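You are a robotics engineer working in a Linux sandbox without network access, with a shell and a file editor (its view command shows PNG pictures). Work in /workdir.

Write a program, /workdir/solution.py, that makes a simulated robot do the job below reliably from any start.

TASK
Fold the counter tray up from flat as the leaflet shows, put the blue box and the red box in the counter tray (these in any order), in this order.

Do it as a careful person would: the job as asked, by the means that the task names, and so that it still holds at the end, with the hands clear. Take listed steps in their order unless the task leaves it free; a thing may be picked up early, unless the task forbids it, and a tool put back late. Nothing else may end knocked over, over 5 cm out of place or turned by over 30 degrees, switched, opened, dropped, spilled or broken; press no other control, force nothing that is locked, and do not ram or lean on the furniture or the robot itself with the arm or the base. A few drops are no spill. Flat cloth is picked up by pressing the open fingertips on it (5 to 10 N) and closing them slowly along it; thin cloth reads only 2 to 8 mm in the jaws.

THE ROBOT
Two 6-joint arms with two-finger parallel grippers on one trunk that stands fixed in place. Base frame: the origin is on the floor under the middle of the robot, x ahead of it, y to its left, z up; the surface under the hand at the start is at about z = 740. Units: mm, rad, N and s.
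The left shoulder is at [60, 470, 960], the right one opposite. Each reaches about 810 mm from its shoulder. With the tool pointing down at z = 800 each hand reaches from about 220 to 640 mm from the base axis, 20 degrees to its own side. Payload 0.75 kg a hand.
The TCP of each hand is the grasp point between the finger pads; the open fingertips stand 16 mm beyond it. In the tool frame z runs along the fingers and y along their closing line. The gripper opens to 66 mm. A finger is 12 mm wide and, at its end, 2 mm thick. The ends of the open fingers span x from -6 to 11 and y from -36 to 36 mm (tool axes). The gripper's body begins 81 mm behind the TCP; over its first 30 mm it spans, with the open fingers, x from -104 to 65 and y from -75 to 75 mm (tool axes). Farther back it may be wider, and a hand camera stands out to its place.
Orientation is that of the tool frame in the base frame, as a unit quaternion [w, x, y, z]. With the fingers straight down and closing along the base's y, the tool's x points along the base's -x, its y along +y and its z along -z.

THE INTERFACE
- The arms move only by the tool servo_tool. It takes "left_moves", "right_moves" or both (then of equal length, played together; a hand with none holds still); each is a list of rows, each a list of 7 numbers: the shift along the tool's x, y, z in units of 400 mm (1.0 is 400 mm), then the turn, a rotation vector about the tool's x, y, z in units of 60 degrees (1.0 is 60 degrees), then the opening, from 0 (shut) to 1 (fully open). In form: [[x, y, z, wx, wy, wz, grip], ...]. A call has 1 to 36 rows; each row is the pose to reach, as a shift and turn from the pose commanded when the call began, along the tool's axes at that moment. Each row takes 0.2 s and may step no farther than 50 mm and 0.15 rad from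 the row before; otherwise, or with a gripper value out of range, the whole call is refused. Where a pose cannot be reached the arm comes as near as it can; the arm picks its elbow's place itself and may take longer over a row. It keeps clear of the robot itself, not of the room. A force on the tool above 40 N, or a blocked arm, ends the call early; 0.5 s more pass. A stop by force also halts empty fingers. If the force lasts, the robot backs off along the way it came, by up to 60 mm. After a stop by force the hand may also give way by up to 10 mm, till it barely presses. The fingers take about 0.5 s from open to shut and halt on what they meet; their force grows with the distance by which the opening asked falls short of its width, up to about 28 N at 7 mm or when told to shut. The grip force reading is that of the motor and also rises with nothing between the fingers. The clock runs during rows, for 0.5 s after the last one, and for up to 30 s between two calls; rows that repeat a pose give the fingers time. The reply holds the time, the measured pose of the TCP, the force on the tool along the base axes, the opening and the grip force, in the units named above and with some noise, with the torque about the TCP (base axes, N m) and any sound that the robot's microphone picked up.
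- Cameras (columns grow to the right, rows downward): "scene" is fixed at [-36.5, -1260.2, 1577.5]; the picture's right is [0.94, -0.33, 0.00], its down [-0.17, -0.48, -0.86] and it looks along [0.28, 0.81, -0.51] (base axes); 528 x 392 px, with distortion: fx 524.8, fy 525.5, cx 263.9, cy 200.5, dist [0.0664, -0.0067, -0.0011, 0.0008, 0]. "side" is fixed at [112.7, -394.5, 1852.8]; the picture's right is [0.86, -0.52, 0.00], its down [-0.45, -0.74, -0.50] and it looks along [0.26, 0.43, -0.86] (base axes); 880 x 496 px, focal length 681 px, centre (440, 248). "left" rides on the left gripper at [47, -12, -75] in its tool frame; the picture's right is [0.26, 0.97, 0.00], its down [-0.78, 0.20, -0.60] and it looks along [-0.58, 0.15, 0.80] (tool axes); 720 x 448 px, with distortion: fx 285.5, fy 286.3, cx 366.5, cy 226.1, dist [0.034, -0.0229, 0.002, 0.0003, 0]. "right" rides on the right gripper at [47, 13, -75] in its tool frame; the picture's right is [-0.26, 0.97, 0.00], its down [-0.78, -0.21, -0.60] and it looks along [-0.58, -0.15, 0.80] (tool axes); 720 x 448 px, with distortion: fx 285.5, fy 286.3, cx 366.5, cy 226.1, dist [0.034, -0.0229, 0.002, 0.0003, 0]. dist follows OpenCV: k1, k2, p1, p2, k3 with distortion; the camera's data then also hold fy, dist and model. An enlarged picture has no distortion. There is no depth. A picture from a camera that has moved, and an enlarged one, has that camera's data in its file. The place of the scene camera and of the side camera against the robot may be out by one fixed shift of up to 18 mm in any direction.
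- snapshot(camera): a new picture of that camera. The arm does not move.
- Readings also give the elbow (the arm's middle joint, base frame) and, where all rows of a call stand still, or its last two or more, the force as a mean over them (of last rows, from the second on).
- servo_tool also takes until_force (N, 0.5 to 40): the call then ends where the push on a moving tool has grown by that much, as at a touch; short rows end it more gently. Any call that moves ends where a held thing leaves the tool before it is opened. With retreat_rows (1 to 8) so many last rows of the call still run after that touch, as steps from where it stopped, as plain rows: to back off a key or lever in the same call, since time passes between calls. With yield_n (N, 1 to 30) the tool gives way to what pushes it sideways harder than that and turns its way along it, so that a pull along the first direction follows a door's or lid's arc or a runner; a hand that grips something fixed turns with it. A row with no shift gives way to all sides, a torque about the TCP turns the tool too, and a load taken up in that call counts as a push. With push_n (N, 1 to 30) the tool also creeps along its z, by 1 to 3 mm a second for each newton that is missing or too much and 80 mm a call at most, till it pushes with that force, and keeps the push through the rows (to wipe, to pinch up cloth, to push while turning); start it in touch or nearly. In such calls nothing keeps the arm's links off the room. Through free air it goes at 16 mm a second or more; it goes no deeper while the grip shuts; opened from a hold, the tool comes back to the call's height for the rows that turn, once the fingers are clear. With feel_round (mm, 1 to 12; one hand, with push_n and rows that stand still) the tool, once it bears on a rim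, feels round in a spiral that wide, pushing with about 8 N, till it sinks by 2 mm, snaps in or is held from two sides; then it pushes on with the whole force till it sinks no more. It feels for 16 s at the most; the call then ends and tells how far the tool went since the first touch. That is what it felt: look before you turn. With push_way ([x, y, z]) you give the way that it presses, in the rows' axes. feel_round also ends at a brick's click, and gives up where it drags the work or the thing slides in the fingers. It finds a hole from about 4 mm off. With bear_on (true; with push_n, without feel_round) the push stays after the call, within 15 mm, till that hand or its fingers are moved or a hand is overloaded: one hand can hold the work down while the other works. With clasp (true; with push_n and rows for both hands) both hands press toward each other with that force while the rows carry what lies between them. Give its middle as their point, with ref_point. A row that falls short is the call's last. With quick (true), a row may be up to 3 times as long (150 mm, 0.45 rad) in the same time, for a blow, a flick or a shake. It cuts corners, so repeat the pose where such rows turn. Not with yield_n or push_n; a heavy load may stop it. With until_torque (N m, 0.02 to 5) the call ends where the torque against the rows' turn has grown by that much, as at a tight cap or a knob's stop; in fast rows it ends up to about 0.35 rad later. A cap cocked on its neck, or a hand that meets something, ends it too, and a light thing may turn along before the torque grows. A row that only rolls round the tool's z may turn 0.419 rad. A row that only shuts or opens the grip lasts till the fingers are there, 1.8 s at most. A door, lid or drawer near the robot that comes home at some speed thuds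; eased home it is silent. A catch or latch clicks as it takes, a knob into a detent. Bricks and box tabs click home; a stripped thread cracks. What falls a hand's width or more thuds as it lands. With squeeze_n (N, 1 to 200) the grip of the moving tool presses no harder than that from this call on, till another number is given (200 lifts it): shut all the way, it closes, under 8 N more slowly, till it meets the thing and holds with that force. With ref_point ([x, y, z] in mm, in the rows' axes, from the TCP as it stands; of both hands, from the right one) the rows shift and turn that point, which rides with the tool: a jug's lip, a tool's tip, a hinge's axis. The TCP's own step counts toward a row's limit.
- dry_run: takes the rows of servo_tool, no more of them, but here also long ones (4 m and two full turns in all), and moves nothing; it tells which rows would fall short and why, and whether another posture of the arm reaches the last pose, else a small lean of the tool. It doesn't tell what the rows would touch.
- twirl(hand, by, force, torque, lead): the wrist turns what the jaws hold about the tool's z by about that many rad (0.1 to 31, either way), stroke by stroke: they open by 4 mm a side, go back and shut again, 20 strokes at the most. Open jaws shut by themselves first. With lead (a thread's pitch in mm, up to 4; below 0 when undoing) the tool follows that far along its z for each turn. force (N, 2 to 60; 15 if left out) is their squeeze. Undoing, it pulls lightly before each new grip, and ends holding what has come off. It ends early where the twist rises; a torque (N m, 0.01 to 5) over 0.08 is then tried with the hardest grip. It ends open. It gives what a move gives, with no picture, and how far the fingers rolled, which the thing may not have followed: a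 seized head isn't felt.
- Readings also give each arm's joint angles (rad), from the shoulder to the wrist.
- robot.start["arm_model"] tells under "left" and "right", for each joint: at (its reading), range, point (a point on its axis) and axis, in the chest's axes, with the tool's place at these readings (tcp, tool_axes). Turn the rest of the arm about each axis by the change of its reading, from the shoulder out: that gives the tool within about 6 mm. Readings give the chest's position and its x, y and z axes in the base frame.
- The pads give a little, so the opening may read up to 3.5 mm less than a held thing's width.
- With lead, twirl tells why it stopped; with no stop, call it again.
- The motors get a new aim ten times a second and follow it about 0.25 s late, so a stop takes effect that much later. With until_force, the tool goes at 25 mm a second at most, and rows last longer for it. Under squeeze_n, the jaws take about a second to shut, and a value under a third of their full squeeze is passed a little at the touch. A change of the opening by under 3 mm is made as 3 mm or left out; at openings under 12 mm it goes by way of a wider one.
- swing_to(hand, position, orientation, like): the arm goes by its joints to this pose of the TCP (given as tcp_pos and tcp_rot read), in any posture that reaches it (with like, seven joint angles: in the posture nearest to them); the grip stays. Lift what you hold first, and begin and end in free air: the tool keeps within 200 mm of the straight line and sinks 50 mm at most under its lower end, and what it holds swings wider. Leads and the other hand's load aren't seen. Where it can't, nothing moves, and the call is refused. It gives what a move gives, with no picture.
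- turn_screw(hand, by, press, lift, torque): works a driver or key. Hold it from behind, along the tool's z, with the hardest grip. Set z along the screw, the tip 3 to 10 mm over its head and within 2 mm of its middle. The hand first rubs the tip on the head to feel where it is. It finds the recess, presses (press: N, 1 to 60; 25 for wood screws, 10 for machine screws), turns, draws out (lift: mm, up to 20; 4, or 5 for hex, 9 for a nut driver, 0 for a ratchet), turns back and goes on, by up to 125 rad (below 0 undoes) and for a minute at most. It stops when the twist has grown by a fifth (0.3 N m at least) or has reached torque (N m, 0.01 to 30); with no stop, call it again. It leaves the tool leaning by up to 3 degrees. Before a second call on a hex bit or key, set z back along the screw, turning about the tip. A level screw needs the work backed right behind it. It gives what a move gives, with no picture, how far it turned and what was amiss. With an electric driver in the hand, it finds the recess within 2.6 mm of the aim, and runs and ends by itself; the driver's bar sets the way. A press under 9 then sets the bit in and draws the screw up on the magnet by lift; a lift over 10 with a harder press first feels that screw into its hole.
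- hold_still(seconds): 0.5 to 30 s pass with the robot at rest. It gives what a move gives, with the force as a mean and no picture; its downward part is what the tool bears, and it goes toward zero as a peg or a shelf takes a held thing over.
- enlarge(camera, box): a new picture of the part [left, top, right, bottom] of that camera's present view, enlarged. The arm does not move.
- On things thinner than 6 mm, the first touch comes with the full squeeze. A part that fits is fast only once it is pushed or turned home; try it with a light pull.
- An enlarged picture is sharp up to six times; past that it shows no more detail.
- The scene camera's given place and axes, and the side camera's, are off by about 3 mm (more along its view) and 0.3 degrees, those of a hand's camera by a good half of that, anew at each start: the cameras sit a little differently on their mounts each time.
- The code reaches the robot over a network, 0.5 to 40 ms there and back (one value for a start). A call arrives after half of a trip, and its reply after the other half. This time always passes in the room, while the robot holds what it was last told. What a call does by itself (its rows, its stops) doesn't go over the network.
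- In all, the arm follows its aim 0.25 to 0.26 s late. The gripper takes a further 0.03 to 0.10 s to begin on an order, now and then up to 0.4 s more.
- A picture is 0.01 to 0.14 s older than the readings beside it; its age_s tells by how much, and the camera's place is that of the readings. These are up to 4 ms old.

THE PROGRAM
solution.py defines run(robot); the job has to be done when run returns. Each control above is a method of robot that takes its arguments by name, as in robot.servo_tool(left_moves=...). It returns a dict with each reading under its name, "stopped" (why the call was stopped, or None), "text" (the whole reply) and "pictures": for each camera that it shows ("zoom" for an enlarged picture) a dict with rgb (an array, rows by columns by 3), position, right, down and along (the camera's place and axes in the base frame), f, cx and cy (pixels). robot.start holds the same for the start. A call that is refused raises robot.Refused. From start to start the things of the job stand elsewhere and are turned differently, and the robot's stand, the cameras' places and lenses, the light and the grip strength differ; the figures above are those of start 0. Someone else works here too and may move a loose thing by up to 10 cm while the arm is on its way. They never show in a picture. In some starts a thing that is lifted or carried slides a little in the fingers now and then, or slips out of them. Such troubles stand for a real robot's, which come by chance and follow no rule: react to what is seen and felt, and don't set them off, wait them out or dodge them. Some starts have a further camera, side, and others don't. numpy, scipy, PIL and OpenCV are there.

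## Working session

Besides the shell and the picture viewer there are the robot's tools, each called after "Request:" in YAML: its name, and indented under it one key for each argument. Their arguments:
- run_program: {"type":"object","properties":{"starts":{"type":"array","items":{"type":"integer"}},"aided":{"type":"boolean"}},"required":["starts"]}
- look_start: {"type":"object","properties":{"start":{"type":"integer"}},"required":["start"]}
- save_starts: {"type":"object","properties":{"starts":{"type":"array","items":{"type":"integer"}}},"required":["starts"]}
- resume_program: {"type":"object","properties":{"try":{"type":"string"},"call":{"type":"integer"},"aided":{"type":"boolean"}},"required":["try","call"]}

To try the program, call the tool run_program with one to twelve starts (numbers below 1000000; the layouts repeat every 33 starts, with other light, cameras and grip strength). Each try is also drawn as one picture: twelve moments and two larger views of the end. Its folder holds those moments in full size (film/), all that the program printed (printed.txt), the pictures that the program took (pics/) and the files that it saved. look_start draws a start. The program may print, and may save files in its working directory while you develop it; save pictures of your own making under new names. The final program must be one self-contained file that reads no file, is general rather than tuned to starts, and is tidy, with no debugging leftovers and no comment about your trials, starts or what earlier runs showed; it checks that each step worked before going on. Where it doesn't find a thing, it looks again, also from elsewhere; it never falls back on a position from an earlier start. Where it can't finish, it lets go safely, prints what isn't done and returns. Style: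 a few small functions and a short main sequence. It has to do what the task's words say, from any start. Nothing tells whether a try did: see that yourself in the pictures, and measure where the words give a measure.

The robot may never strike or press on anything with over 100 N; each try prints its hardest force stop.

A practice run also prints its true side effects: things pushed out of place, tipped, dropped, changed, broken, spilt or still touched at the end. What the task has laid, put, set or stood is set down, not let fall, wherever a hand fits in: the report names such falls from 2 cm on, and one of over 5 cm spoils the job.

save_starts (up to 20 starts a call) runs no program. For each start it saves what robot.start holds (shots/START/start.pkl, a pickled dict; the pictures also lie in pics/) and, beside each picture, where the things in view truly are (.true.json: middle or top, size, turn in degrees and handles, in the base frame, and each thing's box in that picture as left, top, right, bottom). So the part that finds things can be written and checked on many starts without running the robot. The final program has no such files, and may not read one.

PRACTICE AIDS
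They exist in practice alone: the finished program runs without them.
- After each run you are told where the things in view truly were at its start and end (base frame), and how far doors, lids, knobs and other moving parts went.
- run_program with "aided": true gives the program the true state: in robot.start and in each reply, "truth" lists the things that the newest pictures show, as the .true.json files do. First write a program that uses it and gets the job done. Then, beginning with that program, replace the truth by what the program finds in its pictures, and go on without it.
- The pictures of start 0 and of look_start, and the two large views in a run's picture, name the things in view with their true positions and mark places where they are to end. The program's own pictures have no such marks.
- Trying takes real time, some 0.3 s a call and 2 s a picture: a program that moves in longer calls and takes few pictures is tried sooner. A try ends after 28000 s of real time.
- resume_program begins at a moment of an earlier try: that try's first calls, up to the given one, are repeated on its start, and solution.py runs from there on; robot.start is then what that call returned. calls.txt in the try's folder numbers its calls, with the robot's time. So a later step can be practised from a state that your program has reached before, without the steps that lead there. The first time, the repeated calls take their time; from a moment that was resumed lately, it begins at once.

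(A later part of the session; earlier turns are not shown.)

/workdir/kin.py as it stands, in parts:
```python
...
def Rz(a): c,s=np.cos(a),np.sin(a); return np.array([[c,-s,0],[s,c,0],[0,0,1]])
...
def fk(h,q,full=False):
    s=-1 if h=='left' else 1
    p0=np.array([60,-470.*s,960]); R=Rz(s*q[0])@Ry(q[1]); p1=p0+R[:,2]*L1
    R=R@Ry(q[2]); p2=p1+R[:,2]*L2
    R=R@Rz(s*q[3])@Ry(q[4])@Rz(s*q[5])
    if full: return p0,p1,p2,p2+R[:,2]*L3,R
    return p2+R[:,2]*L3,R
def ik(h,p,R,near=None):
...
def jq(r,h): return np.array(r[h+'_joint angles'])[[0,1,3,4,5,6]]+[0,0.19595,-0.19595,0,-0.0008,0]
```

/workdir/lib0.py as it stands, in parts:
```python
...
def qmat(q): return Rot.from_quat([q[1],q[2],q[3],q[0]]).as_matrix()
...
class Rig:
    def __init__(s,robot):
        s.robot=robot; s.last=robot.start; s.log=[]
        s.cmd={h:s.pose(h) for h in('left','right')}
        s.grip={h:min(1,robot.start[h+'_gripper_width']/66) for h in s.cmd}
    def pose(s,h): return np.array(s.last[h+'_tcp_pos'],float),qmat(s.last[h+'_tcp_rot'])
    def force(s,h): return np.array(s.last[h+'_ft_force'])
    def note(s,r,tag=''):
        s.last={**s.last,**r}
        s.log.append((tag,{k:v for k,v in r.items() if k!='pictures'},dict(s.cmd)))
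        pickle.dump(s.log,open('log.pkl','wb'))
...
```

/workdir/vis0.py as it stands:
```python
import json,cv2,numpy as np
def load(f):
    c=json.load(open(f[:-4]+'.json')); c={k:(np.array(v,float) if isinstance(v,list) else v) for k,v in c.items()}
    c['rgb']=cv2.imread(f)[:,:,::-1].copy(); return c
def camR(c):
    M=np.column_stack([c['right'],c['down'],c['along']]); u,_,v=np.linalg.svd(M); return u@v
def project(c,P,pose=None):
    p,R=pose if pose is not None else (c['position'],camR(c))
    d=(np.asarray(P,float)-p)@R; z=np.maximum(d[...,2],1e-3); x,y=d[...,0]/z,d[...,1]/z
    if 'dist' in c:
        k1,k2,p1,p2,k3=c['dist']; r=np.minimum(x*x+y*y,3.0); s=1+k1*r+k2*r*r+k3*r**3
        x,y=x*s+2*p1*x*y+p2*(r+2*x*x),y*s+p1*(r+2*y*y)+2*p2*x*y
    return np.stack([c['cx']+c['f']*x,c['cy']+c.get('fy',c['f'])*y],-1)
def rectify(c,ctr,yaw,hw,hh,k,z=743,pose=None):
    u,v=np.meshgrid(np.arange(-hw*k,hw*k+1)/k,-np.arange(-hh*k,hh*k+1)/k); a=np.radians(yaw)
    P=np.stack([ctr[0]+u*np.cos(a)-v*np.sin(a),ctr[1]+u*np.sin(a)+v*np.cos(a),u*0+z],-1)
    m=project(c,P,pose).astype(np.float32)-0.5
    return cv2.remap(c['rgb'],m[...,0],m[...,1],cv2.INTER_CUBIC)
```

View /workdir/v/a.png

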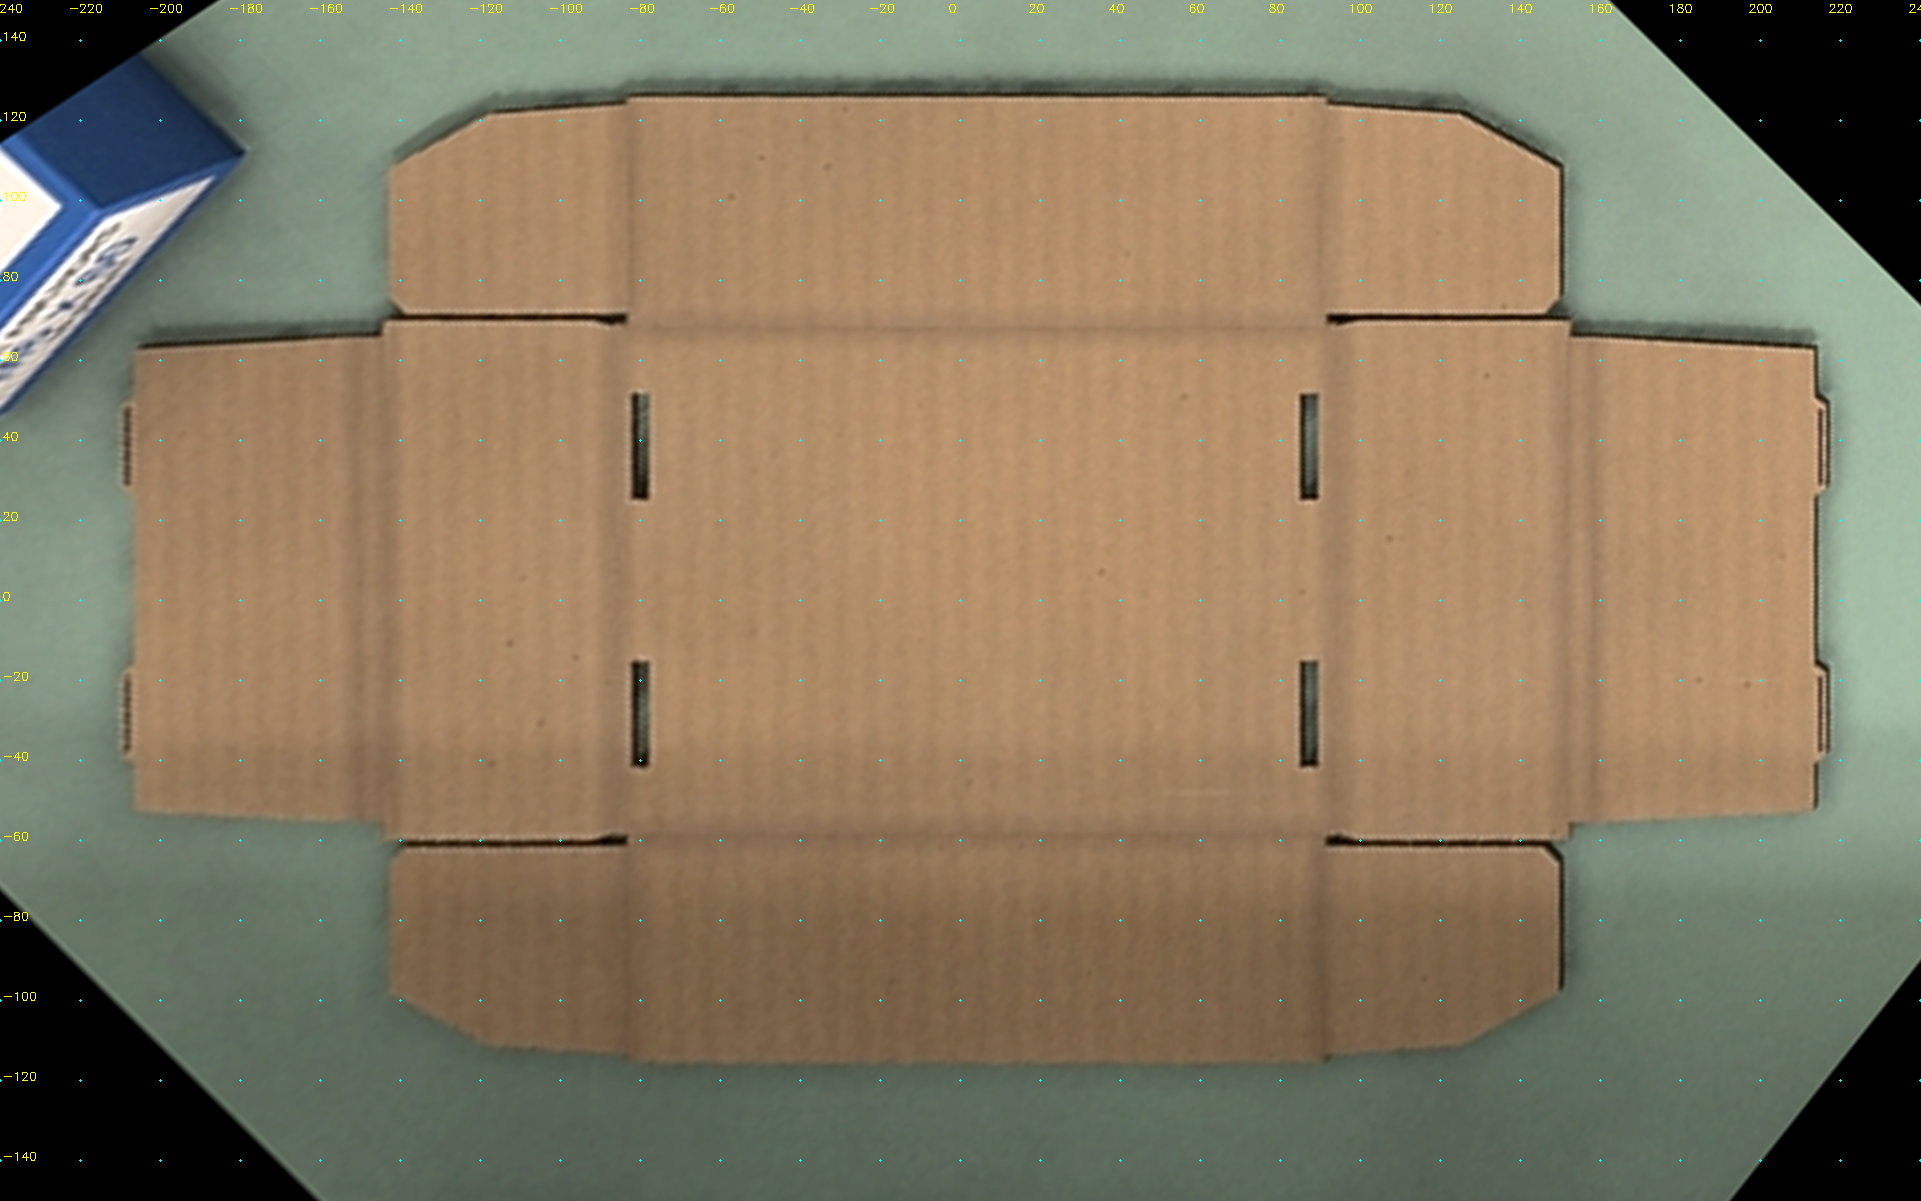

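```bash
cd /workdir
cat > pnp.py <<'E'
from vis0 import *
from scipy.optimize import least_squares
from scipy.spatial.transform import Rotation as Rot
from scipy.ndimage import map_coordinates
SEG=[((0,121.3),(87.5,121.3)),((87.5,119.5),(122,117)),((122,117),(146.5,103.5)),((146.5,103.5),(146.5,70)),((150,61.3),(210.3,57.7)),((210.3,57.7),(210.3,46)),((213.5,44),(213.5,23)),((210.3,21),(210.3,0))]
def outline(step=5):
    P=[];N=[]
    for a,b in SEG:
        a,b=np.array(a),np.array(b); L=np.linalg.norm(b-a); n=max(1,int(L/step)); t=(b-a)/L
        for i in range(n):
            for s in([1,1],[1,-1],[-1,1],[-1,-1]):
                P.append((a+(b-a)*(i+.5)/n)*s); N.append(np.array([-t[1],t[0]])*s)
    return np.array(P),np.array(N)
def chroma(c):
    im=cv2.GaussianBlur(c['rgb'].astype(np.float32),(0,0),0.7)
    return (im[...,0]-im[...,1])/(im[...,0]+im[...,1]+30)
def fitcam(c,ctr,yaw,pose=None,spans=(40,30,20,10,6,4,4)):
    P,N=outline(); a=np.radians(yaw); M=np.array([[np.cos(a),np.sin(a),0],[-np.sin(a),np.cos(a),0]])
    P=P@M+[ctr[0],ctr[1],743]; N=N@M
    p0,R0=pose or (c['position'],camR(c)); B=chroma(c)
    P[:,2]=np.where(((p0-P)*N).sum(1)>0,741,743)
    mk=lambda x:(p0+x[:3],Rot.from_rotvec(x[3:]/200).as_matrix()@R0)
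    x=np.zeros(6); H,W=B.shape
    for sp in spans:
        ps=mk(x); u=project(c,P,ps); t=project(c,P+np.cross([0,0,1],N),ps)-u; n=np.stack([-t[:,1],t[:,0]],1); n/=np.linalg.norm(n,axis=1)[:,None]
        n*=np.sign(((project(c,P+N,ps)-u)*n).sum(1))[:,None]
        s=np.arange(-sp-4,sp+4.1,.5); Q=u[:,None]+n[:,None]*s[None,:,None]-.5
        V=map_coordinates(B,[Q[...,1],Q[...,0]],order=1,cval=0)
        ins,out=V[:,:-16],V[:,16:]; g=V[:,6:-10]-V[:,10:-6]
        g=g*((ins>0.04)&(out<-0.04)); i=g.argmax(1); ok=(g.max(1)>0.03)&((P-ps[0])@ps[1][:,2]>30)
        e=u+n*s[8:-8][i][:,None]
        if ok.sum()<20: return None
        f=lambda x:np.r_[((project(c,P[ok],mk(x))-e[ok])*n[ok]).sum(1),x*sp/200]
        r=least_squares(f,x,loss='cauchy',f_scale=sp/6); x=r.x
    cov=np.linalg.inv(r.jac.T@r.jac)
    return mk(x),int((np.abs(r.fun[:-6])<1).sum()),np.median(np.abs(r.fun[:-6])),np.sqrt(np.diag(cov)),e[ok],project(c,P,mk(x))
if __name__=='__main__':
    import glob,pickle
    from kin import *
    from lib0 import qmat
    np.set_printoptions(suppress=True,linewidth=200,precision=1)
    data={}
    for d in sorted(glob.glob('runs/007*')):
        log=pickle.load(open(d+'/log.pkl','rb')); T={t['name']:t for t in log[0][1]['truth']}
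        a,b=[np.array(T[f'counter tray {s} inner wall']['handles'][0]) for s in('left','right')]
        yaw=np.degrees(np.arctan2(*(b-a)[1::-1])); ctr=np.mean([t['centre'] for n,t in T.items() if 'wall' in n or 'ear' in n],0)
        for h in('left','right'):
            print(d,h,ctr,yaw)
            fs=sorted(glob.glob(d+f'/pics/*_{h}.png'))[1:]; k=0
            for tag,r,cmd in log:
                if 'time' in r: last=r;lt=tag
                if tag!='snap'+h: continue
                c=load(fs[k]);k+=1; o=fitcam(c,ctr,yaw)
                if o is None: print('fail');continue
                (p,R),n,res,sd,_,_=o; E=R@camR(c).T; tp=np.array(last[h+'_tcp_pos']); TR=qmat(last[h+'_tcp_rot']); q=jq(last,h)
                tt=p+E@(tp-c['position']); A=Rz((-1 if h=='left' else 1)*q[0])
                print('%2s'%lt,n,'%.2f'%res,'dp(rad,tan,z)',A.T@(tt-tp),'rot',np.degrees(A.T@Rot.from_matrix(E).as_rotvec()),'q',q)
                if n>50 and res<.5: data.setdefault((d,h),[]).append((q,tp,TR,tt,E@TR,lt))
    pickle.dump(data,open('cal.pkl','wb'))
E
python3 pnp.py
```

```text
runs/007_start13 left [427.   8. 741.] -77.45602665342788
 1 175 0.00 dp(rad,tan,z) [-26.7  -6.7  -3.4] rot [ 0.9  1.8 -1. ] q [ 0.2  0.7  1.7  1.   1.1 -0.5]
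-1 172 0.02 dp(rad,tan,z) [-25.9  -6.6  -3.6] rot [ 0.7  1.9 -0.7] q [ 0.2  0.6  1.8  0.9  1.1 -0.6]
 1 166 0.02 dp(rad,tan,z) [-25.4 -10.7  -2.4] rot [-0.5  1.6 -1.4] q [ 0.3  0.5  2.1  1.6  0.9 -0.7]
-1 148 0.01 dp(rad,tan,z) [-25.1 -10.5  -2.6] rot [-0.6  1.6 -1.2] q [ 0.3  0.4  2.1  1.5  0.8 -0.8]
 1 127 0.03 dp(rad,tan,z) [-26.9 -11.3  -4.4] rot [-0.1  1.5 -1.2] q [0.3 0.6 1.7 1.4 0.8 0.5]
-1 100 0.01 dp(rad,tan,z) [-26.1  -9.7  -4.9] rot [-0.7  1.4 -1. ] q [0.2 0.6 1.8 1.3 0.7 0.4]
-1 107 0.03 dp(rad,tan,z) [-21.9 -11.9  -5.2] rot [-0.1  1.6 -0.3] q [0.5 0.5 1.7 0.7 0.7 0.7]
-1 168 0.01 dp(rad,tan,z) [-18.1 -14.3  -3.9] rot [0.6 1.2 0.4] q [0.7 0.4 1.6 0.3 0.9 0.5]
-1 163 0.02 dp(rad,tan,z) [-25.8  -8.4  -4.6] rot [ 0.6  1.9 -1. ] q [ 0.3  0.4  1.9  1.   1.1 -0.5]
-1 101 0.02 dp(rad,tan,z) [-23.  -10.3  -4.2] rot [0.4 1.2 0.1] q [0.4 0.4 1.7 0.5 0.8 0.1]
-1 171 0.02 dp(rad,tan,z) [-21.7 -12.3  -3.6] rot [ 0.1  1.4 -0.3] q [ 0.5  0.3  2.   0.7  0.7 -0.1]
-1 58 0.02 dp(rad,tan,z) [-21.6 -17.5  -2.8] rot [ 0.   1.3 -0.6] q [0.5 0.6 1.7 1.4 0.4 0.3]
-1 111 0.01 dp(rad,tan,z) [-24.1 -10.   -4. ] rot [ 0.   1.6 -0.5] q [ 0.3  0.3  1.9  0.9  0.7 -0.2]
-1 83 0.03 dp(rad,tan,z) [-25.5  -8.1  -5.5] rot [1.2 1.5 0. ] q [0.3 0.6 1.4 0.6 1.1 0.7]
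-1 169 0.01 dp(rad,tan,z) [-24.4  -9.8  -3.6] rot [ 0.4  1.6 -0.5] q [ 0.3  0.5  1.8  0.8  0.9 -0.7]
-1 113 0.05 dp(rad,tan,z) [-23.3 -12.   -3.8] rot [-0.1  1.6 -0.8] q [0.5 0.5 1.9 1.1 0.8 0.4]
-1 106 0.01 dp(rad,tan,z) [-22.1  -9.3  -4.7] rot [ 0.1  1.4 -0.3] q [0.4 0.1 2.1 0.7 0.7 0.1]
runs/007_start13 right [427.   8. 741.] -77.45602665342788
 1 78 0.33 dp(rad,tan,z) [-14.   15.3  -2.5] rot [ 1.8  2.5 -1. ] q [0.6 0.6 1.5 0.4 0.7 1.2]
-1 72 0.25 dp(rad,tan,z) [-13.   14.1  -2.9] rot [ 2.3  2.8 -1. ] q [0.5 0.5 1.6 0.3 0.6 1.1]
 1 92 0.03 dp(rad,tan,z) [-11.6  20.   -1.6] rot [ 2.   1.5 -0.3] q [0.7 0.3 1.9 0.9 0.5 1.3]
-1 89 0.13 dp(rad,tan,z) [-11.1  20.4  -0.6] rot [ 2.2  1.9 -0.4] q [0.7 0.3 2.  0.9 0.4 1.2]
 1 104 0.38 dp(rad,tan,z) [-12.6  16.6   0.4] rot [ 1.9  2.7 -0.5] q [0.6 0.6 1.5 0.7 0.9 1. ]
-1 103 0.04 dp(rad,tan,z) [-13.5  16.5  -0.9] rot [ 1.8  2.6 -0.6] q [0.6 0.6 1.6 0.6 0.9 0.9]
-1 149 0.01 dp(rad,tan,z) [-16.7  15.1   1.1] rot [ 1.7  1.6 -0.1] q [0.3 0.3 2.1 1.1 1.  0. ]
-1 144 0.03 dp(rad,tan,z) [-11.8  19.3  -2.9] rot [ 1.3  2.  -1. ] q [0.7 0.5 1.6 0.4 0.8 0.3]
-1 82 0.11 dp(rad,tan,z) [-15.8  14.6  -5.4] rot [ 2.2  2.1 -0.9] q [0.5 0.5 1.6 0.4 0.6 1.6]
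-1 77 0.06 dp(rad,tan,z) [-10.9  17.8  -0.4] rot [ 2.4  2.4 -0.1] q [0.6 0.5 1.6 0.9 0.5 0.2]
-1 102 0.01 dp(rad,tan,z) [-17.1  15.7  -3.4] rot [ 1.6  1.8 -0.2] q [ 0.4  0.5  1.7  0.7  0.8 -0.1]
-1 86 0.04 dp(rad,tan,z) [-14.   17.5  -2.6] rot [ 1.7  1.9 -0.6] q [0.6 0.6 1.6 0.6 0.7 0.5]
-1 128 0.04 dp(rad,tan,z) [-7.1 21.9  1.7] rot [ 2.8  0.2 -0.4] q [ 0.7  0.4  2.1  1.7  0.4 -0.3]
-1 108 0.03 dp(rad,tan,z) [-14.2  17.7   2.8] rot [ 2.2  1.3 -0.1] q [ 0.3  0.6  1.8  1.4  0.8 -1. ]
-1 109 0.01 dp(rad,tan,z) [-18.1  14.3   0. ] rot [1.7 1.9 0.2] q [0.3 0.8 1.4 1.1 1.1 0.1]
-1 78 0.06 dp(rad,tan,z) [-15.7  16.4  -1. ] rot [ 2.3  1.6 -0.1] q [0.4 0.4 1.9 1.1 0.6 0.6]
-1 72 0.23 dp(rad,tan,z) [-13.7  17.2  -2. ] rot [ 1.4  2.  -1.2] q [0.6 0.5 1.8 0.3 0.7 0.3]
runs/007_start6 left [419.1  64.3 741. ] -72.22867917709125
 1 60 0.23 dp(rad,tan,z) [-36.8  39.1   3.2] rot [-2.1  1.  -0.1] q [ 0.2  0.7  1.7  1.   1.1 -0.5]
-1 57 0.17 dp(rad,tan,z) [-35.3  37.9   1.9] rot [-1.8  1.2  0.3] q [ 0.2  0.6  1.8  0.9  1.1 -0.6]
 1 120 0.01 dp(rad,tan,z) [-35.3  36.4   1.7] rot [-2.  -0.4  0.1] q [ 0.3  0.5  2.1  1.6  0.9 -0.7]
-1 108 0.04 dp(rad,tan,z) [-33.6  36.7   1.4] rot [-2.1 -0.1  0.1] q [ 0.3  0.4  2.1  1.5  0.8 -0.8]
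 1 69 0.03 dp(rad,tan,z) [-40.5  35.2   1.2] rot [-1.2 -0.8 -0.4] q [0.3 0.6 1.7 1.4 0.8 0.6]
-1 37 0.37 dp(rad,tan,z) [-17.9  55.9  -0.4] rot [-10.    7.1  -1.4] q [0.2 0.6 1.8 1.3 0.7 0.4]
-1 90 0.11 dp(rad,tan,z) [-48.4  28.9  -4.2] rot [-1.6  1.2 -0.5] q [0.5 0.4 1.7 0.7 0.7 0.7]
-1 85 0.14 dp(rad,tan,z) [-54.8  20.6  -4.2] rot [-1.2  1.7 -0.1] q [0.7 0.4 1.6 0.3 0.9 0.5]
-1 118 0.05 dp(rad,tan,z) [-38.6  36.2   0.5] rot [-2.   0.6 -0.3] q [ 0.3  0.4  1.9  1.   1.1 -0.5]
-1 87 0.06 dp(rad,tan,z) [-44.3  35.1  -5.4] rot [-1.4  1.4 -0.1] q [0.4 0.4 1.7 0.5 0.8 0.1]
-1 22 0.37 dp(rad,tan,z) [ -8.3 -19.4   2.1] rot [ 1.3  0.9 -1.3] q [ 0.5  0.3  2.   0.7  0.7 -0.1]
-1 39 0.11 dp(rad,tan,z) [-37.1  24.8  -3. ] rot [0.8 3.6 1.5] q [0.5 0.6 1.7 1.4 0.4 0.3]
-1 97 0.02 dp(rad,tan,z) [-40.   36.   -2.3] rot [-1.7  1.  -0.3] q [ 0.3  0.3  1.9  0.9  0.7 -0.2]
-1 53 0.22 dp(rad,tan,z) [-29.2  45.5  -2.5] rot [-4.6  5.6 -0.7] q [0.3 0.6 1.4 0.6 1.1 0.7]
-1 77 0.19 dp(rad,tan,z) [-40.9  34.6  -1.4] rot [-1.8  0.9 -0.2] q [ 0.3  0.5  1.8  0.8  0.9 -0.7]
-1 84 0.10 dp(rad,tan,z) [-46.2  29.1  -1.2] rot [-1.9  0.6 -0.3] q [0.5 0.5 1.9 1.1 0.8 0.4]
-1 98 0.06 dp(rad,tan,z) [-43.   33.5  -5.1] rot [-1.6  1.2 -0.3] q [0.4 0.1 2.1 0.7 0.7 0.1]
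runs/007_start6 right [419.1  64.3 741. ] -72.22867917709125
fail
fail
 1 66 0.04 dp(rad,tan,z) [15.4 51.1  4.6] rot [ 1.7 -0.2 -1.8] q [0.7 0.3 1.9 0.9 0.5 1.3]
-1 64 0.02 dp(rad,tan,z) [11.3 51.4  0.3] rot [ 1.4 -0.9 -1.7] q [0.7 0.3 2.  0.9 0.5 1.2]
 1 76 0.12 dp(rad,tan,z) [11.1 52.3  5.7] rot [ 3.  -0.3 -1.4] q [0.6 0.6 1.5 0.7 0.9 1. ]
-1 72 0.08 dp(rad,tan,z) [ 9.7 52.9  5.8] rot [ 3.1  0.2 -1.5] q [0.6 0.6 1.6 0.6 0.9 0.9]
-1 112 0.10 dp(rad,tan,z) [-4.5 51.6  3.9] rot [ 2.4 -1.4 -2.4] q [ 0.3  0.3  2.1  1.1  1.  -0. ]
-1 117 0.03 dp(rad,tan,z) [14.3 52.7  1. ] rot [ 2.7 -0.7 -1. ] q [0.7 0.5 1.6 0.4 0.8 0.3]
fail
-1 64 0.13 dp(rad,tan,z) [ 8.1 48.2  2.9] rot [ 2.4 -0.3 -1.5] q [0.6 0.5 1.6 0.9 0.5 0.2]
-1 83 0.33 dp(rad,tan,z) [-506.7  175.4  -99.6] rot [-10.9 -37.7 -26.3] q [ 0.4  0.5  1.7  0.7  0.8 -0.1]
-1 72 0.06 dp(rad,tan,z) [ 6.6 51.8  1.6] rot [ 2.3 -0.8 -1.4] q [0.6 0.6 1.6 0.6 0.7 0.5]
-1 109 0.02 dp(rad,tan,z) [14.  46.9  2. ] rot [ 1.2 -0.9 -2.5] q [ 0.7  0.4  2.1  1.7  0.4 -0.3]
-1 75 0.22 dp(rad,tan,z) [-501.3  147.9  -58.9] rot [ -6.4 -25.3 -29.4] q [ 0.3  0.6  1.8  1.4  0.8 -1. ]
fail
fail
fail
```

```bash
cd /workdir; python3 - <<'E'
s=open('pnp.py').read()
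s=s.replace("ctr=np.mean([t['centre'] for n,t in T.items() if 'wall' in n or 'ear' in n],0)","ctr=(a+b+T['counter tray']['centre'])/3")
s=s.replace("e=u+n*s[8:-8][i][:,None]","i=np.clip(i,1,g.shape[1]-2); k=np.arange(len(i)); a_,b_,c_=g[k,i-1],g[k,i],g[k,i+1]; e=u+n*(s[8:-8][i]+.25*np.clip((c_-a_)/(2*b_-a_-c_+1e-9),-2,2))[:,None]")
s=s.replace("                print('%2s'","                if k<8: print('%2s'")
open('pnp.py','w').write(s)
E
python3 pnp.py; cat > an3.py <<'E'
from kin import *
import pickle
from scipy.optimize import least_squares
np.set_printoptions(suppress=True,linewidth=200,precision=1)
D=pickle.load(open('cal.pkl','rb'))
def model(h,q,x,m):
    p0,p1,p2,p3,R=fk(h,q,True); a=np.r_[(p2-p0)[:2],0]; a/=np.linalg.norm(a)
    dq=x[:6]/1000
    if m>=2:
        c=p2+R[:,2]*90; tq=np.cross(c-p2,[0,0,-1])/90
        ax4=(p2-p1)/300*(-1 if h=='left' else 1); ax5=np.cross(p2-p1,R[:,2]); ax5/=np.linalg.norm(ax5)
        dq=dq+np.array([0,x[12]*((.4*p1+.6*c-p0)@a)/300,x[13]*((c-p1)@a)/300,x[14]*(tq@ax4),x[15]*(tq@ax5),0])/1000
    p,R=fk(h,q+dq)
    if m>=1: p=p+R@x[6:9]; R=R@Rot.from_rotvec(x[9:12]/1000).as_matrix()
    return p,R
for (d,h),rows in D.items():
  rows=[r for r in rows if np.linalg.norm(r[3]-r[1])<25]
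  for m in(0,1,2):
    def f(x):
        o=[]
        for q,tp,TR,tt,RT,lt in rows:
            p,R=model(h,q,x,m); o.append(np.r_[tt-p,100*Rot.from_matrix(RT@R.T).as_rotvec()])
        return np.r_[np.ravel(o),x[:6]/60,x[6:9]/3,x[9:12]/6,x[12:]/40]
    r=least_squares(f,np.zeros(16),loss='soft_l1'); e=r.fun[:-16].reshape(-1,6)
    print(d[-7:],h,m,len(rows),'med',1.48*np.median(np.abs(e),0),'x',r.x)
E
python3 an3.py
```

```text
runs/007_start13 left [451.3   4.  741. ] -77.45602665342788
 1 177 0.14 dp(rad,tan,z) [-2.1 -5.  -3.4] rot [ 0.9  1.8 -1. ] q [ 0.2  0.7  1.7  1.   1.1 -0.5]
-1 174 0.13 dp(rad,tan,z) [-1.3 -5.9 -3.6] rot [ 0.7  1.9 -0.7] q [ 0.2  0.6  1.8  0.9  1.1 -0.6]
 1 166 0.14 dp(rad,tan,z) [-1.2 -7.4 -2.4] rot [-0.4  1.6 -1.4] q [ 0.3  0.5  2.1  1.6  0.9 -0.7]
-1 148 0.12 dp(rad,tan,z) [-0.5 -7.9 -2.6] rot [-0.6  1.6 -1.2] q [ 0.3  0.4  2.1  1.5  0.8 -0.8]
 1 126 0.10 dp(rad,tan,z) [-2.4 -8.3 -4.6] rot [-0.1  1.5 -1.2] q [0.3 0.6 1.7 1.4 0.8 0.5]
-1 99 0.14 dp(rad,tan,z) [-1.3 -7.8 -4.8] rot [-0.7  1.4 -1. ] q [0.2 0.6 1.8 1.3 0.7 0.4]
-1 108 0.13 dp(rad,tan,z) [ 1.2 -3.8 -5. ] rot [-0.   1.6 -0.3] q [0.5 0.5 1.7 0.7 0.7 0.7]
runs/007_start13 right [451.3   4.  741. ] -77.45602665342788
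 1 78 0.27 dp(rad,tan,z) [ 4.4 -1.9 -2.5] rot [ 1.9  2.6 -1. ] q [0.6 0.6 1.5 0.4 0.7 1.2]
-1 73 0.23 dp(rad,tan,z) [ 5.  -1.9 -3.4] rot [ 2.3  2.6 -0.9] q [0.5 0.5 1.6 0.3 0.6 1.1]
 1 92 0.17 dp(rad,tan,z) [ 4.7  1.6 -1.3] rot [ 2.   1.5 -0.3] q [0.7 0.3 1.9 0.9 0.5 1.3]
-1 91 0.18 dp(rad,tan,z) [ 5.2  2.7 -1.8] rot [ 2.   1.7 -0.4] q [0.7 0.3 2.  0.9 0.4 1.2]
 1 101 0.23 dp(rad,tan,z) [ 4.9 -0.4  0.3] rot [ 1.9  2.6 -0.5] q [0.6 0.6 1.5 0.7 0.9 1. ]
-1 102 0.19 dp(rad,tan,z) [ 4.9  0.  -0.8] rot [ 1.8  2.6 -0.6] q [0.6 0.6 1.6 0.6 0.9 0.9]
-1 152 0.12 dp(rad,tan,z) [6.  5.1 0.8] rot [ 1.8  1.6 -0.1] q [0.3 0.3 2.1 1.1 1.  0. ]
runs/007_start6 left [448.7  15.  741. ] -72.22867917709125
 1 68 0.13 dp(rad,tan,z) [ 2.8 -3.5  1.5] rot [-1.7  0.4 -0. ] q [ 0.2  0.7  1.7  1.   1.1 -0.5]
-1 65 0.14 dp(rad,tan,z) [ 2.1 -4.6  0.3] rot [-1.7  0.5  0. ] q [ 0.2  0.6  1.8  0.9  1.1 -0.6]
 1 118 0.16 dp(rad,tan,z) [ 7.3 -2.2  1.7] rot [-2.  -0.4  0.1] q [ 0.3  0.5  2.1  1.6  0.9 -0.7]
-1 106 0.20 dp(rad,tan,z) [ 7.5 -3.5  1.1] rot [-2.1 -0.2  0.1] q [ 0.3  0.4  2.1  1.5  0.8 -0.8]
 1 70 0.14 dp(rad,tan,z) [ 2.3 -3.4  1.3] rot [-1.4 -0.5 -0.3] q [0.3 0.6 1.7 1.4 0.8 0.6]
-1 48 0.13 dp(rad,tan,z) [ 6.9 -0.7  0.1] rot [-3.   1.7 -0.3] q [0.2 0.6 1.8 1.3 0.7 0.4]
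-1 94 0.17 dp(rad,tan,z) [ 1.2  0.4 -4.3] rot [-1.5  1.1 -0.5] q [0.5 0.4 1.7 0.7 0.7 0.7]
runs/007_start6 right [448.7  15.  741. ] -72.22867917709125
 1 59 0.27 dp(rad,tan,z) [ 4.3 -5.6  1.8] rot [ 2.6 -0.1 -1.4] q [0.6 0.6 1.6 0.4 0.7 1.2]
-1 64 0.12 dp(rad,tan,z) [ 3.3 -5.8 -0.5] rot [ 2.6 -0.5 -1.2] q [0.5 0.5 1.6 0.3 0.6 1.1]
 1 62 0.18 dp(rad,tan,z) [ 6.4 -5.6  3.9] rot [ 1.6 -0.3 -1.9] q [0.7 0.3 1.9 0.9 0.5 1.3]
-1 61 0.10 dp(rad,tan,z) [ 4.6 -5.8  0.9] rot [ 1.5 -0.8 -1.7] q [0.7 0.3 2.  0.9 0.5 1.2]
 1 80 0.17 dp(rad,tan,z) [ 6.5 -5.2  4.9] rot [ 2.9 -0.6 -1.3] q [0.6 0.6 1.5 0.7 0.9 1. ]
-1 71 0.17 dp(rad,tan,z) [ 6.6 -4.8  4.2] rot [ 3.  -0.3 -1.4] q [0.6 0.6 1.6 0.6 0.9 0.9]
-1 112 0.17 dp(rad,tan,z) [11.6 -3.3  4.4] rot [ 2.4 -1.3 -2.4] q [ 0.3  0.3  2.1  1.1  1.  -0. ]
start13 left 0 17 med [0.9 1.1 0.6 0.2 0.2 0.2] x [ 15.6  19.1 -19.2 -22.1  12.3  35.9   0.    0.    0.    0.    0.    0.    0.    0.    0.    0. ]
start13 left 1 17 med [0.9 0.6 0.7 0.3 0.2 0.2] x [ 15.    9.6 -12.1 -24.8  13.7  38.2  -2.1  -0.3   2.1  -0.3  -0.6  -0.3   0.    0.    0.    0. ]
start13 left 2 17 med [0.8 0.7 0.4 0.3 0.2 0.2] x [ 16.2  21.3 -21.4 -24.9  10.6  38.7  -1.9  -0.6   1.3   0.6  -0.6  -0.3  -9.7  10.7   1.5  -5.4]
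start13 right 0 17 med [1.3 1.1 2.1 0.4 0.8 0.4] x [ -5.9  27.  -35.7   5.8  39.4  26.9   0.    0.    0.    0.    0.    0.    0.    0.    0.    0. ]
start13 right 1 17 med [0.7 0.6 1.2 0.6 0.6 0.3] x [ -4.4  13.2 -23.7   4.1  34.9  30.2  -2.4   1.    3.3   3.8   6.9   0.3   0.    0.    0.    0. ]
start13 right 2 17 med [0.9 0.4 0.8 0.4 0.6 0.1] x [ -5.1  25.  -13.6   5.1  39.1  27.1  -2.4   0.9   2.5   3.5   3.5   0.2  -7.5 -15.2  -6.1  -0.7]
_start6 left 0 15 med [1.2 2.7 1.6 0.4 0.2 0.3] x [ -7.2  24.8 -20.9  20.5  32.5 -10.7   0.    0.    0.    0.    0.    0.    0.    0.    0.    0. ]
_start6 left 1 15 med [1.  1.  0.9 0.3 0.5 0.1] x [-10.2   4.2  -9.2  17.4  35.5  -6.1  -2.8   1.6   5.4  -1.    0.4   0.1   0.    0.    0.    0. ]
_start6 left 2 15 med [1.7 1.  0.4 0.4 0.6 0.2] x [ -8.1  26.  -20.3  11.2  34.6  -3.8  -2.7   1.1   3.9   1.5  -1.6   0.  -18.3  10.3  -8.3  -2.2]
_start6 right 0 16 med [0.5 0.6 1.  0.6 0.5 0.2] x [-24.3   7.6  -6.5  59.3   4.9 -34.2   0.    0.    0.    0.    0.    0.    0.    0.    0.    0. ]
_start6 right 1 16 med [0.7 0.7 1.  0.4 0.5 0.1] x [-24.    4.6  -5.3  57.2   4.4 -31.4  -0.3  -0.3   0.9  -2.3   2.1  -0.3   0.    0.    0.    0. ]
_start6 right 2 16 med [0.6 0.7 0.9 0.4 0.4 0.1] x [-24.   12.4  -3.6  56.8   5.9 -32.3  -0.3  -0.4   0.4  -2.4   0.8  -0.3  -5.2  -4.   -4.2  -1.8]
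```

```bash
cd /workdir
cat > lib1.py <<'E'
import pickle,time
np.set_printoptions(suppress=True,linewidth=200,precision=1)
X,Y,Z=np.eye(3)
def unit(v):
    v=np.asarray(v,float); return v/np.linalg.norm(v)
def qmat(q): return Rot.from_quat([q[1],q[2],q[3],q[0]]).as_matrix()
def rot(axis,deg): return Rot.from_rotvec(unit(axis)*np.radians(deg)).as_matrix()
def frame(z,y):
    z=unit(z); y=np.asarray(y,float); y=unit(y-z*(y@z)); return np.column_stack([np.cross(y,z),y,z])
def aim(az,el):
    a,e=np.radians([az,el]); return np.array([np.cos(a)*np.cos(e),np.sin(a)*np.cos(e),-np.sin(e)])
BIAS=np.array([0,-5,0,-4,-4,3])/1000; BAND=np.array([3,20,9,6,7,5])/1000
class Arm:
    def __init__(s,h,r,cal):
        s.h=h; s.dq=np.array(cal[:6])/1000; s.dt=np.array(cal[6:9],float)
        s.read(r); s.cmd=(np.array(r[h+'_tcp_pos']),qmat(r[h+'_tcp_rot'])); s.goal=s.q.copy(); s.dir=np.zeros(6); s.trim=np.zeros(6); s.w=min(66,s.width)
    def read(s,r):
        s.q=jq(r,s.h); s.F=np.array(r[s.h+'_ft_force']); s.width=r[s.h+'_gripper_width']
    def pose(s,q=None):
        p,R=fk(s.h,(s.q if q is None else q)+s.dq); return p+R@(s.dt+[1,0,16]),R
    def joints(s,p,R,near):
        q=ik(s.h,p-R@(s.dt+[1,0,16]),R,near+s.dq)
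        if q is None: raise ValueError(f'unreachable {s.h} {p}')
        return q-s.dq
    def row(s,q):
        s.dir=np.clip(s.dir+(q-s.goal)/0.002,-1,1); s.goal=q
        return fk(s.h,q+BIAS+BAND*s.dir+s.trim)
class Rig:
    def __init__(s,robot,cal):
        s.robot=robot; s.last=robot.start; s.log=[]
        s.a={h:Arm(h,robot.start,cal[h]) for h in('left','right')}
        s.locate()
    def locate(s):
        T=s.truth(); t=T['counter tray']; yaw=(t['yaw'])%180-90
        s.o=np.array([*t['centre'][:2],740.]); s.M=rot(Z,yaw)
    def note(s,r,tag=''):
        s.last={**s.last,**r}
        s.log.append((tag,{k:v for k,v in r.items() if k!='pictures'},{h:(a.cmd,a.goal,a.dir) for h,a in s.a.items()}))
        pickle.dump(s.log,open('log.pkl','wb'))
        for l in r['text'].split('\n'):
            if any(w in l for w in('sound','click','thud','heard','short')): print('   >>',l)
    def tip(s,h,q=None):
        p,R=s.a[h].pose(q); return s.M.T@(p-s.o),s.M.T@R
    def move(s,step=20,turn=0.08,hold=0,tag='',opts={},**way):
        """way: hand -> list of (tip middle in tray frame,R,width)"""
        n=len(next(iter(way.values()))); rows={h:[] for h in way}
        for i in range(n):
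            prev={h:s.tip(h,s.a[h].goal) for h in way}; k=1
            for h in way:
                p,R,g=way[h][i]
                k=max(k,np.linalg.norm(p-prev[h][0])/step,Rot.from_matrix(prev[h][1].T@R).magnitude()/turn)
            k=int(np.ceil(k-1e-6))
            for h in way:
                a=s.a[h]; p,R,g=way[h][i]; p=np.asarray(p,float); p0,R0=prev[h]
                rv=Rot.from_matrix(R0.T@R).as_rotvec()
                for j in range(1,k+1):
                    rows[h].append((*a.row(a.joints(s.o+s.M@(p0+(p-p0)*j/k),s.M@R0@Rot.from_rotvec(rv*j/k).as_matrix(),a.goal)),a.w+(g-a.w)*j/k))
                a.w=g
        for h in way: rows[h]+=[rows[h][-1]]*hold
        return s.send(rows,tag,opts)
    def send(s,rows,tag='',opts={}):
        N=len(next(iter(rows.values())))
        for i in range(0,N,36):
            args={}
            for h in rows:
                p0,R0=s.a[h].cmd
                args[h+'_moves']=[[float(x) for x in [*(R0.T@(p-p0)/400),*(Rot.from_matrix(R0.T@R).as_rotvec()/np.radians(60)),np.clip(g/66,0,1)]] for p,R,g in rows[h][i:i+36]]
                s.a[h].cmd=rows[h][i:i+36][-1][:2]
            r=s.robot.servo_tool(**args,**opts)
            for a in s.a.values(): a.read(r)
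            s.note(r,tag)
            if r['stopped']: raise RuntimeError('STOP '+tag+r['stopped'])
        return r
    def settle(s,h,tol=0.8,n=3):
        a=s.a[h]
        for i in range(n):
            if np.linalg.norm(a.pose()[0]-a.pose(a.goal)[0])<tol: break
            e=a.goal-a.q; e=np.where(np.abs(e)>0.0012,e,0)
            same=e*a.dir>0.9*np.abs(e)
            a.trim=np.clip(a.trim+np.where(same,e,0),-.015,.015); a.dir=np.where(e!=0,np.sign(e),a.dir)
            s.send({h:[(*a.row(a.goal),a.w)]})
    def show(s,h,tag=''):
        a=s.a[h]; p,R=s.tip(h)
        print(tag,h[0],p,'err',p-s.tip(h,a.goal)[0],'F',(s.M.T@a.F).round(),s.angles())
    def truth(s):
        return {t['name'].replace('counter tray ',''):t for t in s.last['truth']}
    def angles(s):
        T=s.truth(); t=T['counter tray']; L,R,N,F=('left','right','front','back') if t['yaw']<0 else ('right','left','back','front')
        g=lambda n:'%.0f'%T[n]['now'] if n in T else '?'
        end=lambda e:f"{g(e+' '+N+' ear')},{g(e+' '+F+' ear')}|{g(e+' outer wall')},{g(e+' wall top')},{g(e+' inner wall')}"
        return f"N{g(N+' wall')} F{g(F+' wall')} L[{end(L)}] R[{end(R)}] @{(s.M.T@(t['centre']-s.o)).round()} {t['yaw']%180-90:.0f} t{t['tilt']}"
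    def pic(s,cam='scene',at=(0,0,30),r=200):
        c=s.robot.start['pictures'][cam]; d=s.o+s.M@np.array(at)-c['position']; z=d@c['along']
        u,v=c['cx']+c['f']*(d@c['right'])/z,c['cy']+c['f']*(d@c['down'])/z; k=c['f']*r/z; H,W=c['rgb'].shape[:2]
        s.robot.enlarge(camera=cam,box=[int(max(0,u-k)),int(max(0,v-k*H/W)),int(min(W,u+k)),int(min(H,v+k*H/W))])
def finger(p,z,n,w=66,flip=1):
    """pose that puts the tip of the finger whose pad faces n at p"""
    R=frame(z,flip*np.asarray(n,float)); return np.asarray(p,float)+flip*R[:,1]*w/2,R,w
CAL13={'left':[15,9.6,-12.1,-24.8,13.7,38.2,-2.1,-.3,2.1],'right':[-4.4,13.2,-23.7,4.1,34.9,30.2,-2.4,1,3.3]}
E
cat > e4.py <<'E'
def run(robot):
    G=Rig(robot,CAL13)
    H=frame(aim(60,50),[-1,1,0])
    z=aim(-90,40); S=lambda x,y,zz,z=z:finger([x,y,zz],z,Z,66,-1)
    G.move(right=[([0,-40,120],H,0)],left=[S(-87,160,100)])
    G.move(right=[([0,-40,12],H,0)],left=[S(-87,160,10)]); G.show('left');G.show('right')
    G.settle('left');G.settle('right'); G.show('left');G.show('right')
    for zz in (6,3,1,-1,-3):
        G.move(right=[([0,-40,zz+2],H,0)],left=[S(-87,160,zz)]); G.show('left',zz);G.show('right',zz)
    G.move(left=[S(-87,160,8)]);G.move(left=[S(-87,160,-1)])
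    for y in (150,147,144,141,138):
        G.move(left=[S(-87,y,-1)],step=4); G.show('left',y)
    robot.snapshot(camera='left'); G.pic()
    for y,zz in ((138,2),(137,5),(135,8),(130,12),(120,20)):
        G.move(left=[S(-87,y,zz)],step=4); G.show('left',(y,zz))
    robot.snapshot(camera='left'); G.pic()
E
cat > fake.py <<'E'
"""kinematics-only dry check of solution.py"""
import pickle,sys,json,glob,runpy
from kin import *
from lib0 import qmat
class Fake:
    class Refused(Exception): pass
    def __init__(s,n):
        s.start=pickle.load(open(f'shots/{n}/start.pkl','rb')); T={}
        for f in glob.glob(f'shots/{n}/pics/*.true.json'):
            for t in json.load(open(f))['things']: T[t['name']]=t
        s.start['truth']=list(T.values()); s.r=dict(s.start,text='')
        s.c={h:(np.array(s.r[h+'_tcp_pos']),qmat(s.r[h+'_tcp_rot'])) for h in('left','right')}; s.n=0; s.ext={h:[] for h in s.c}
    def servo_tool(s,**k):
        s.n+=1
        for h in s.c:
            if h+'_moves' not in k: continue
            p0,R0=s.c[h]; q=jq(s.r,h); pp,RR=p0,R0
            for r in k[h+'_moves']:
                p=p0+R0@r[:3]*400; R=R0@Rot.from_rotvec(np.array(r[3:6])*np.radians(60)).as_matrix()
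                if np.linalg.norm(p-pp)>50 or Rot.from_matrix(RR.T@R).magnitude()>.15: print('!! row too long',s.n,file=sys.stderr)
                pp,RR=p,R; q2=ik(h,p,R,q)
                if np.abs(q2-q).max()>.35: print('!! joint jump',s.n,h,q.round(2),q2.round(2),file=sys.stderr)
                q=q2; s.ext[h].append(q)
            s.c[h]=(p,R); s.r[h+'_joint angles']=np.insert(q-[0,0.19595,-0.19595,0,-0.0008,0],2,0); s.r[h+'_gripper_width']=r[6]*66
        return dict(s.r)
    def __getattr__(s,n): return lambda **k:dict(s.r)
import io,contextlib
F=Fake(int(sys.argv[1]))
with contextlib.redirect_stdout(io.StringIO()): runpy.run_path('solution.py')['run'](F)
print('calls',F.n)
for h,e in F.ext.items():
    if e: print(h,np.min(e,0).round(2),np.max(e,0).round(2))
E
cat kin.py lib1.py e4.py > solution.py; python3 fake.py 13
```

```text
calls 25
left [ 0.6  0.2  1.3  0.   0.5 -1.3] [0.7 0.8 2.1 2.2 1.5 0.7]
right [ 0.7  0.6  1.1 -0.   0.3 -1.4] [0.8 1.  1.4 1.2 1.4 0.7]
```

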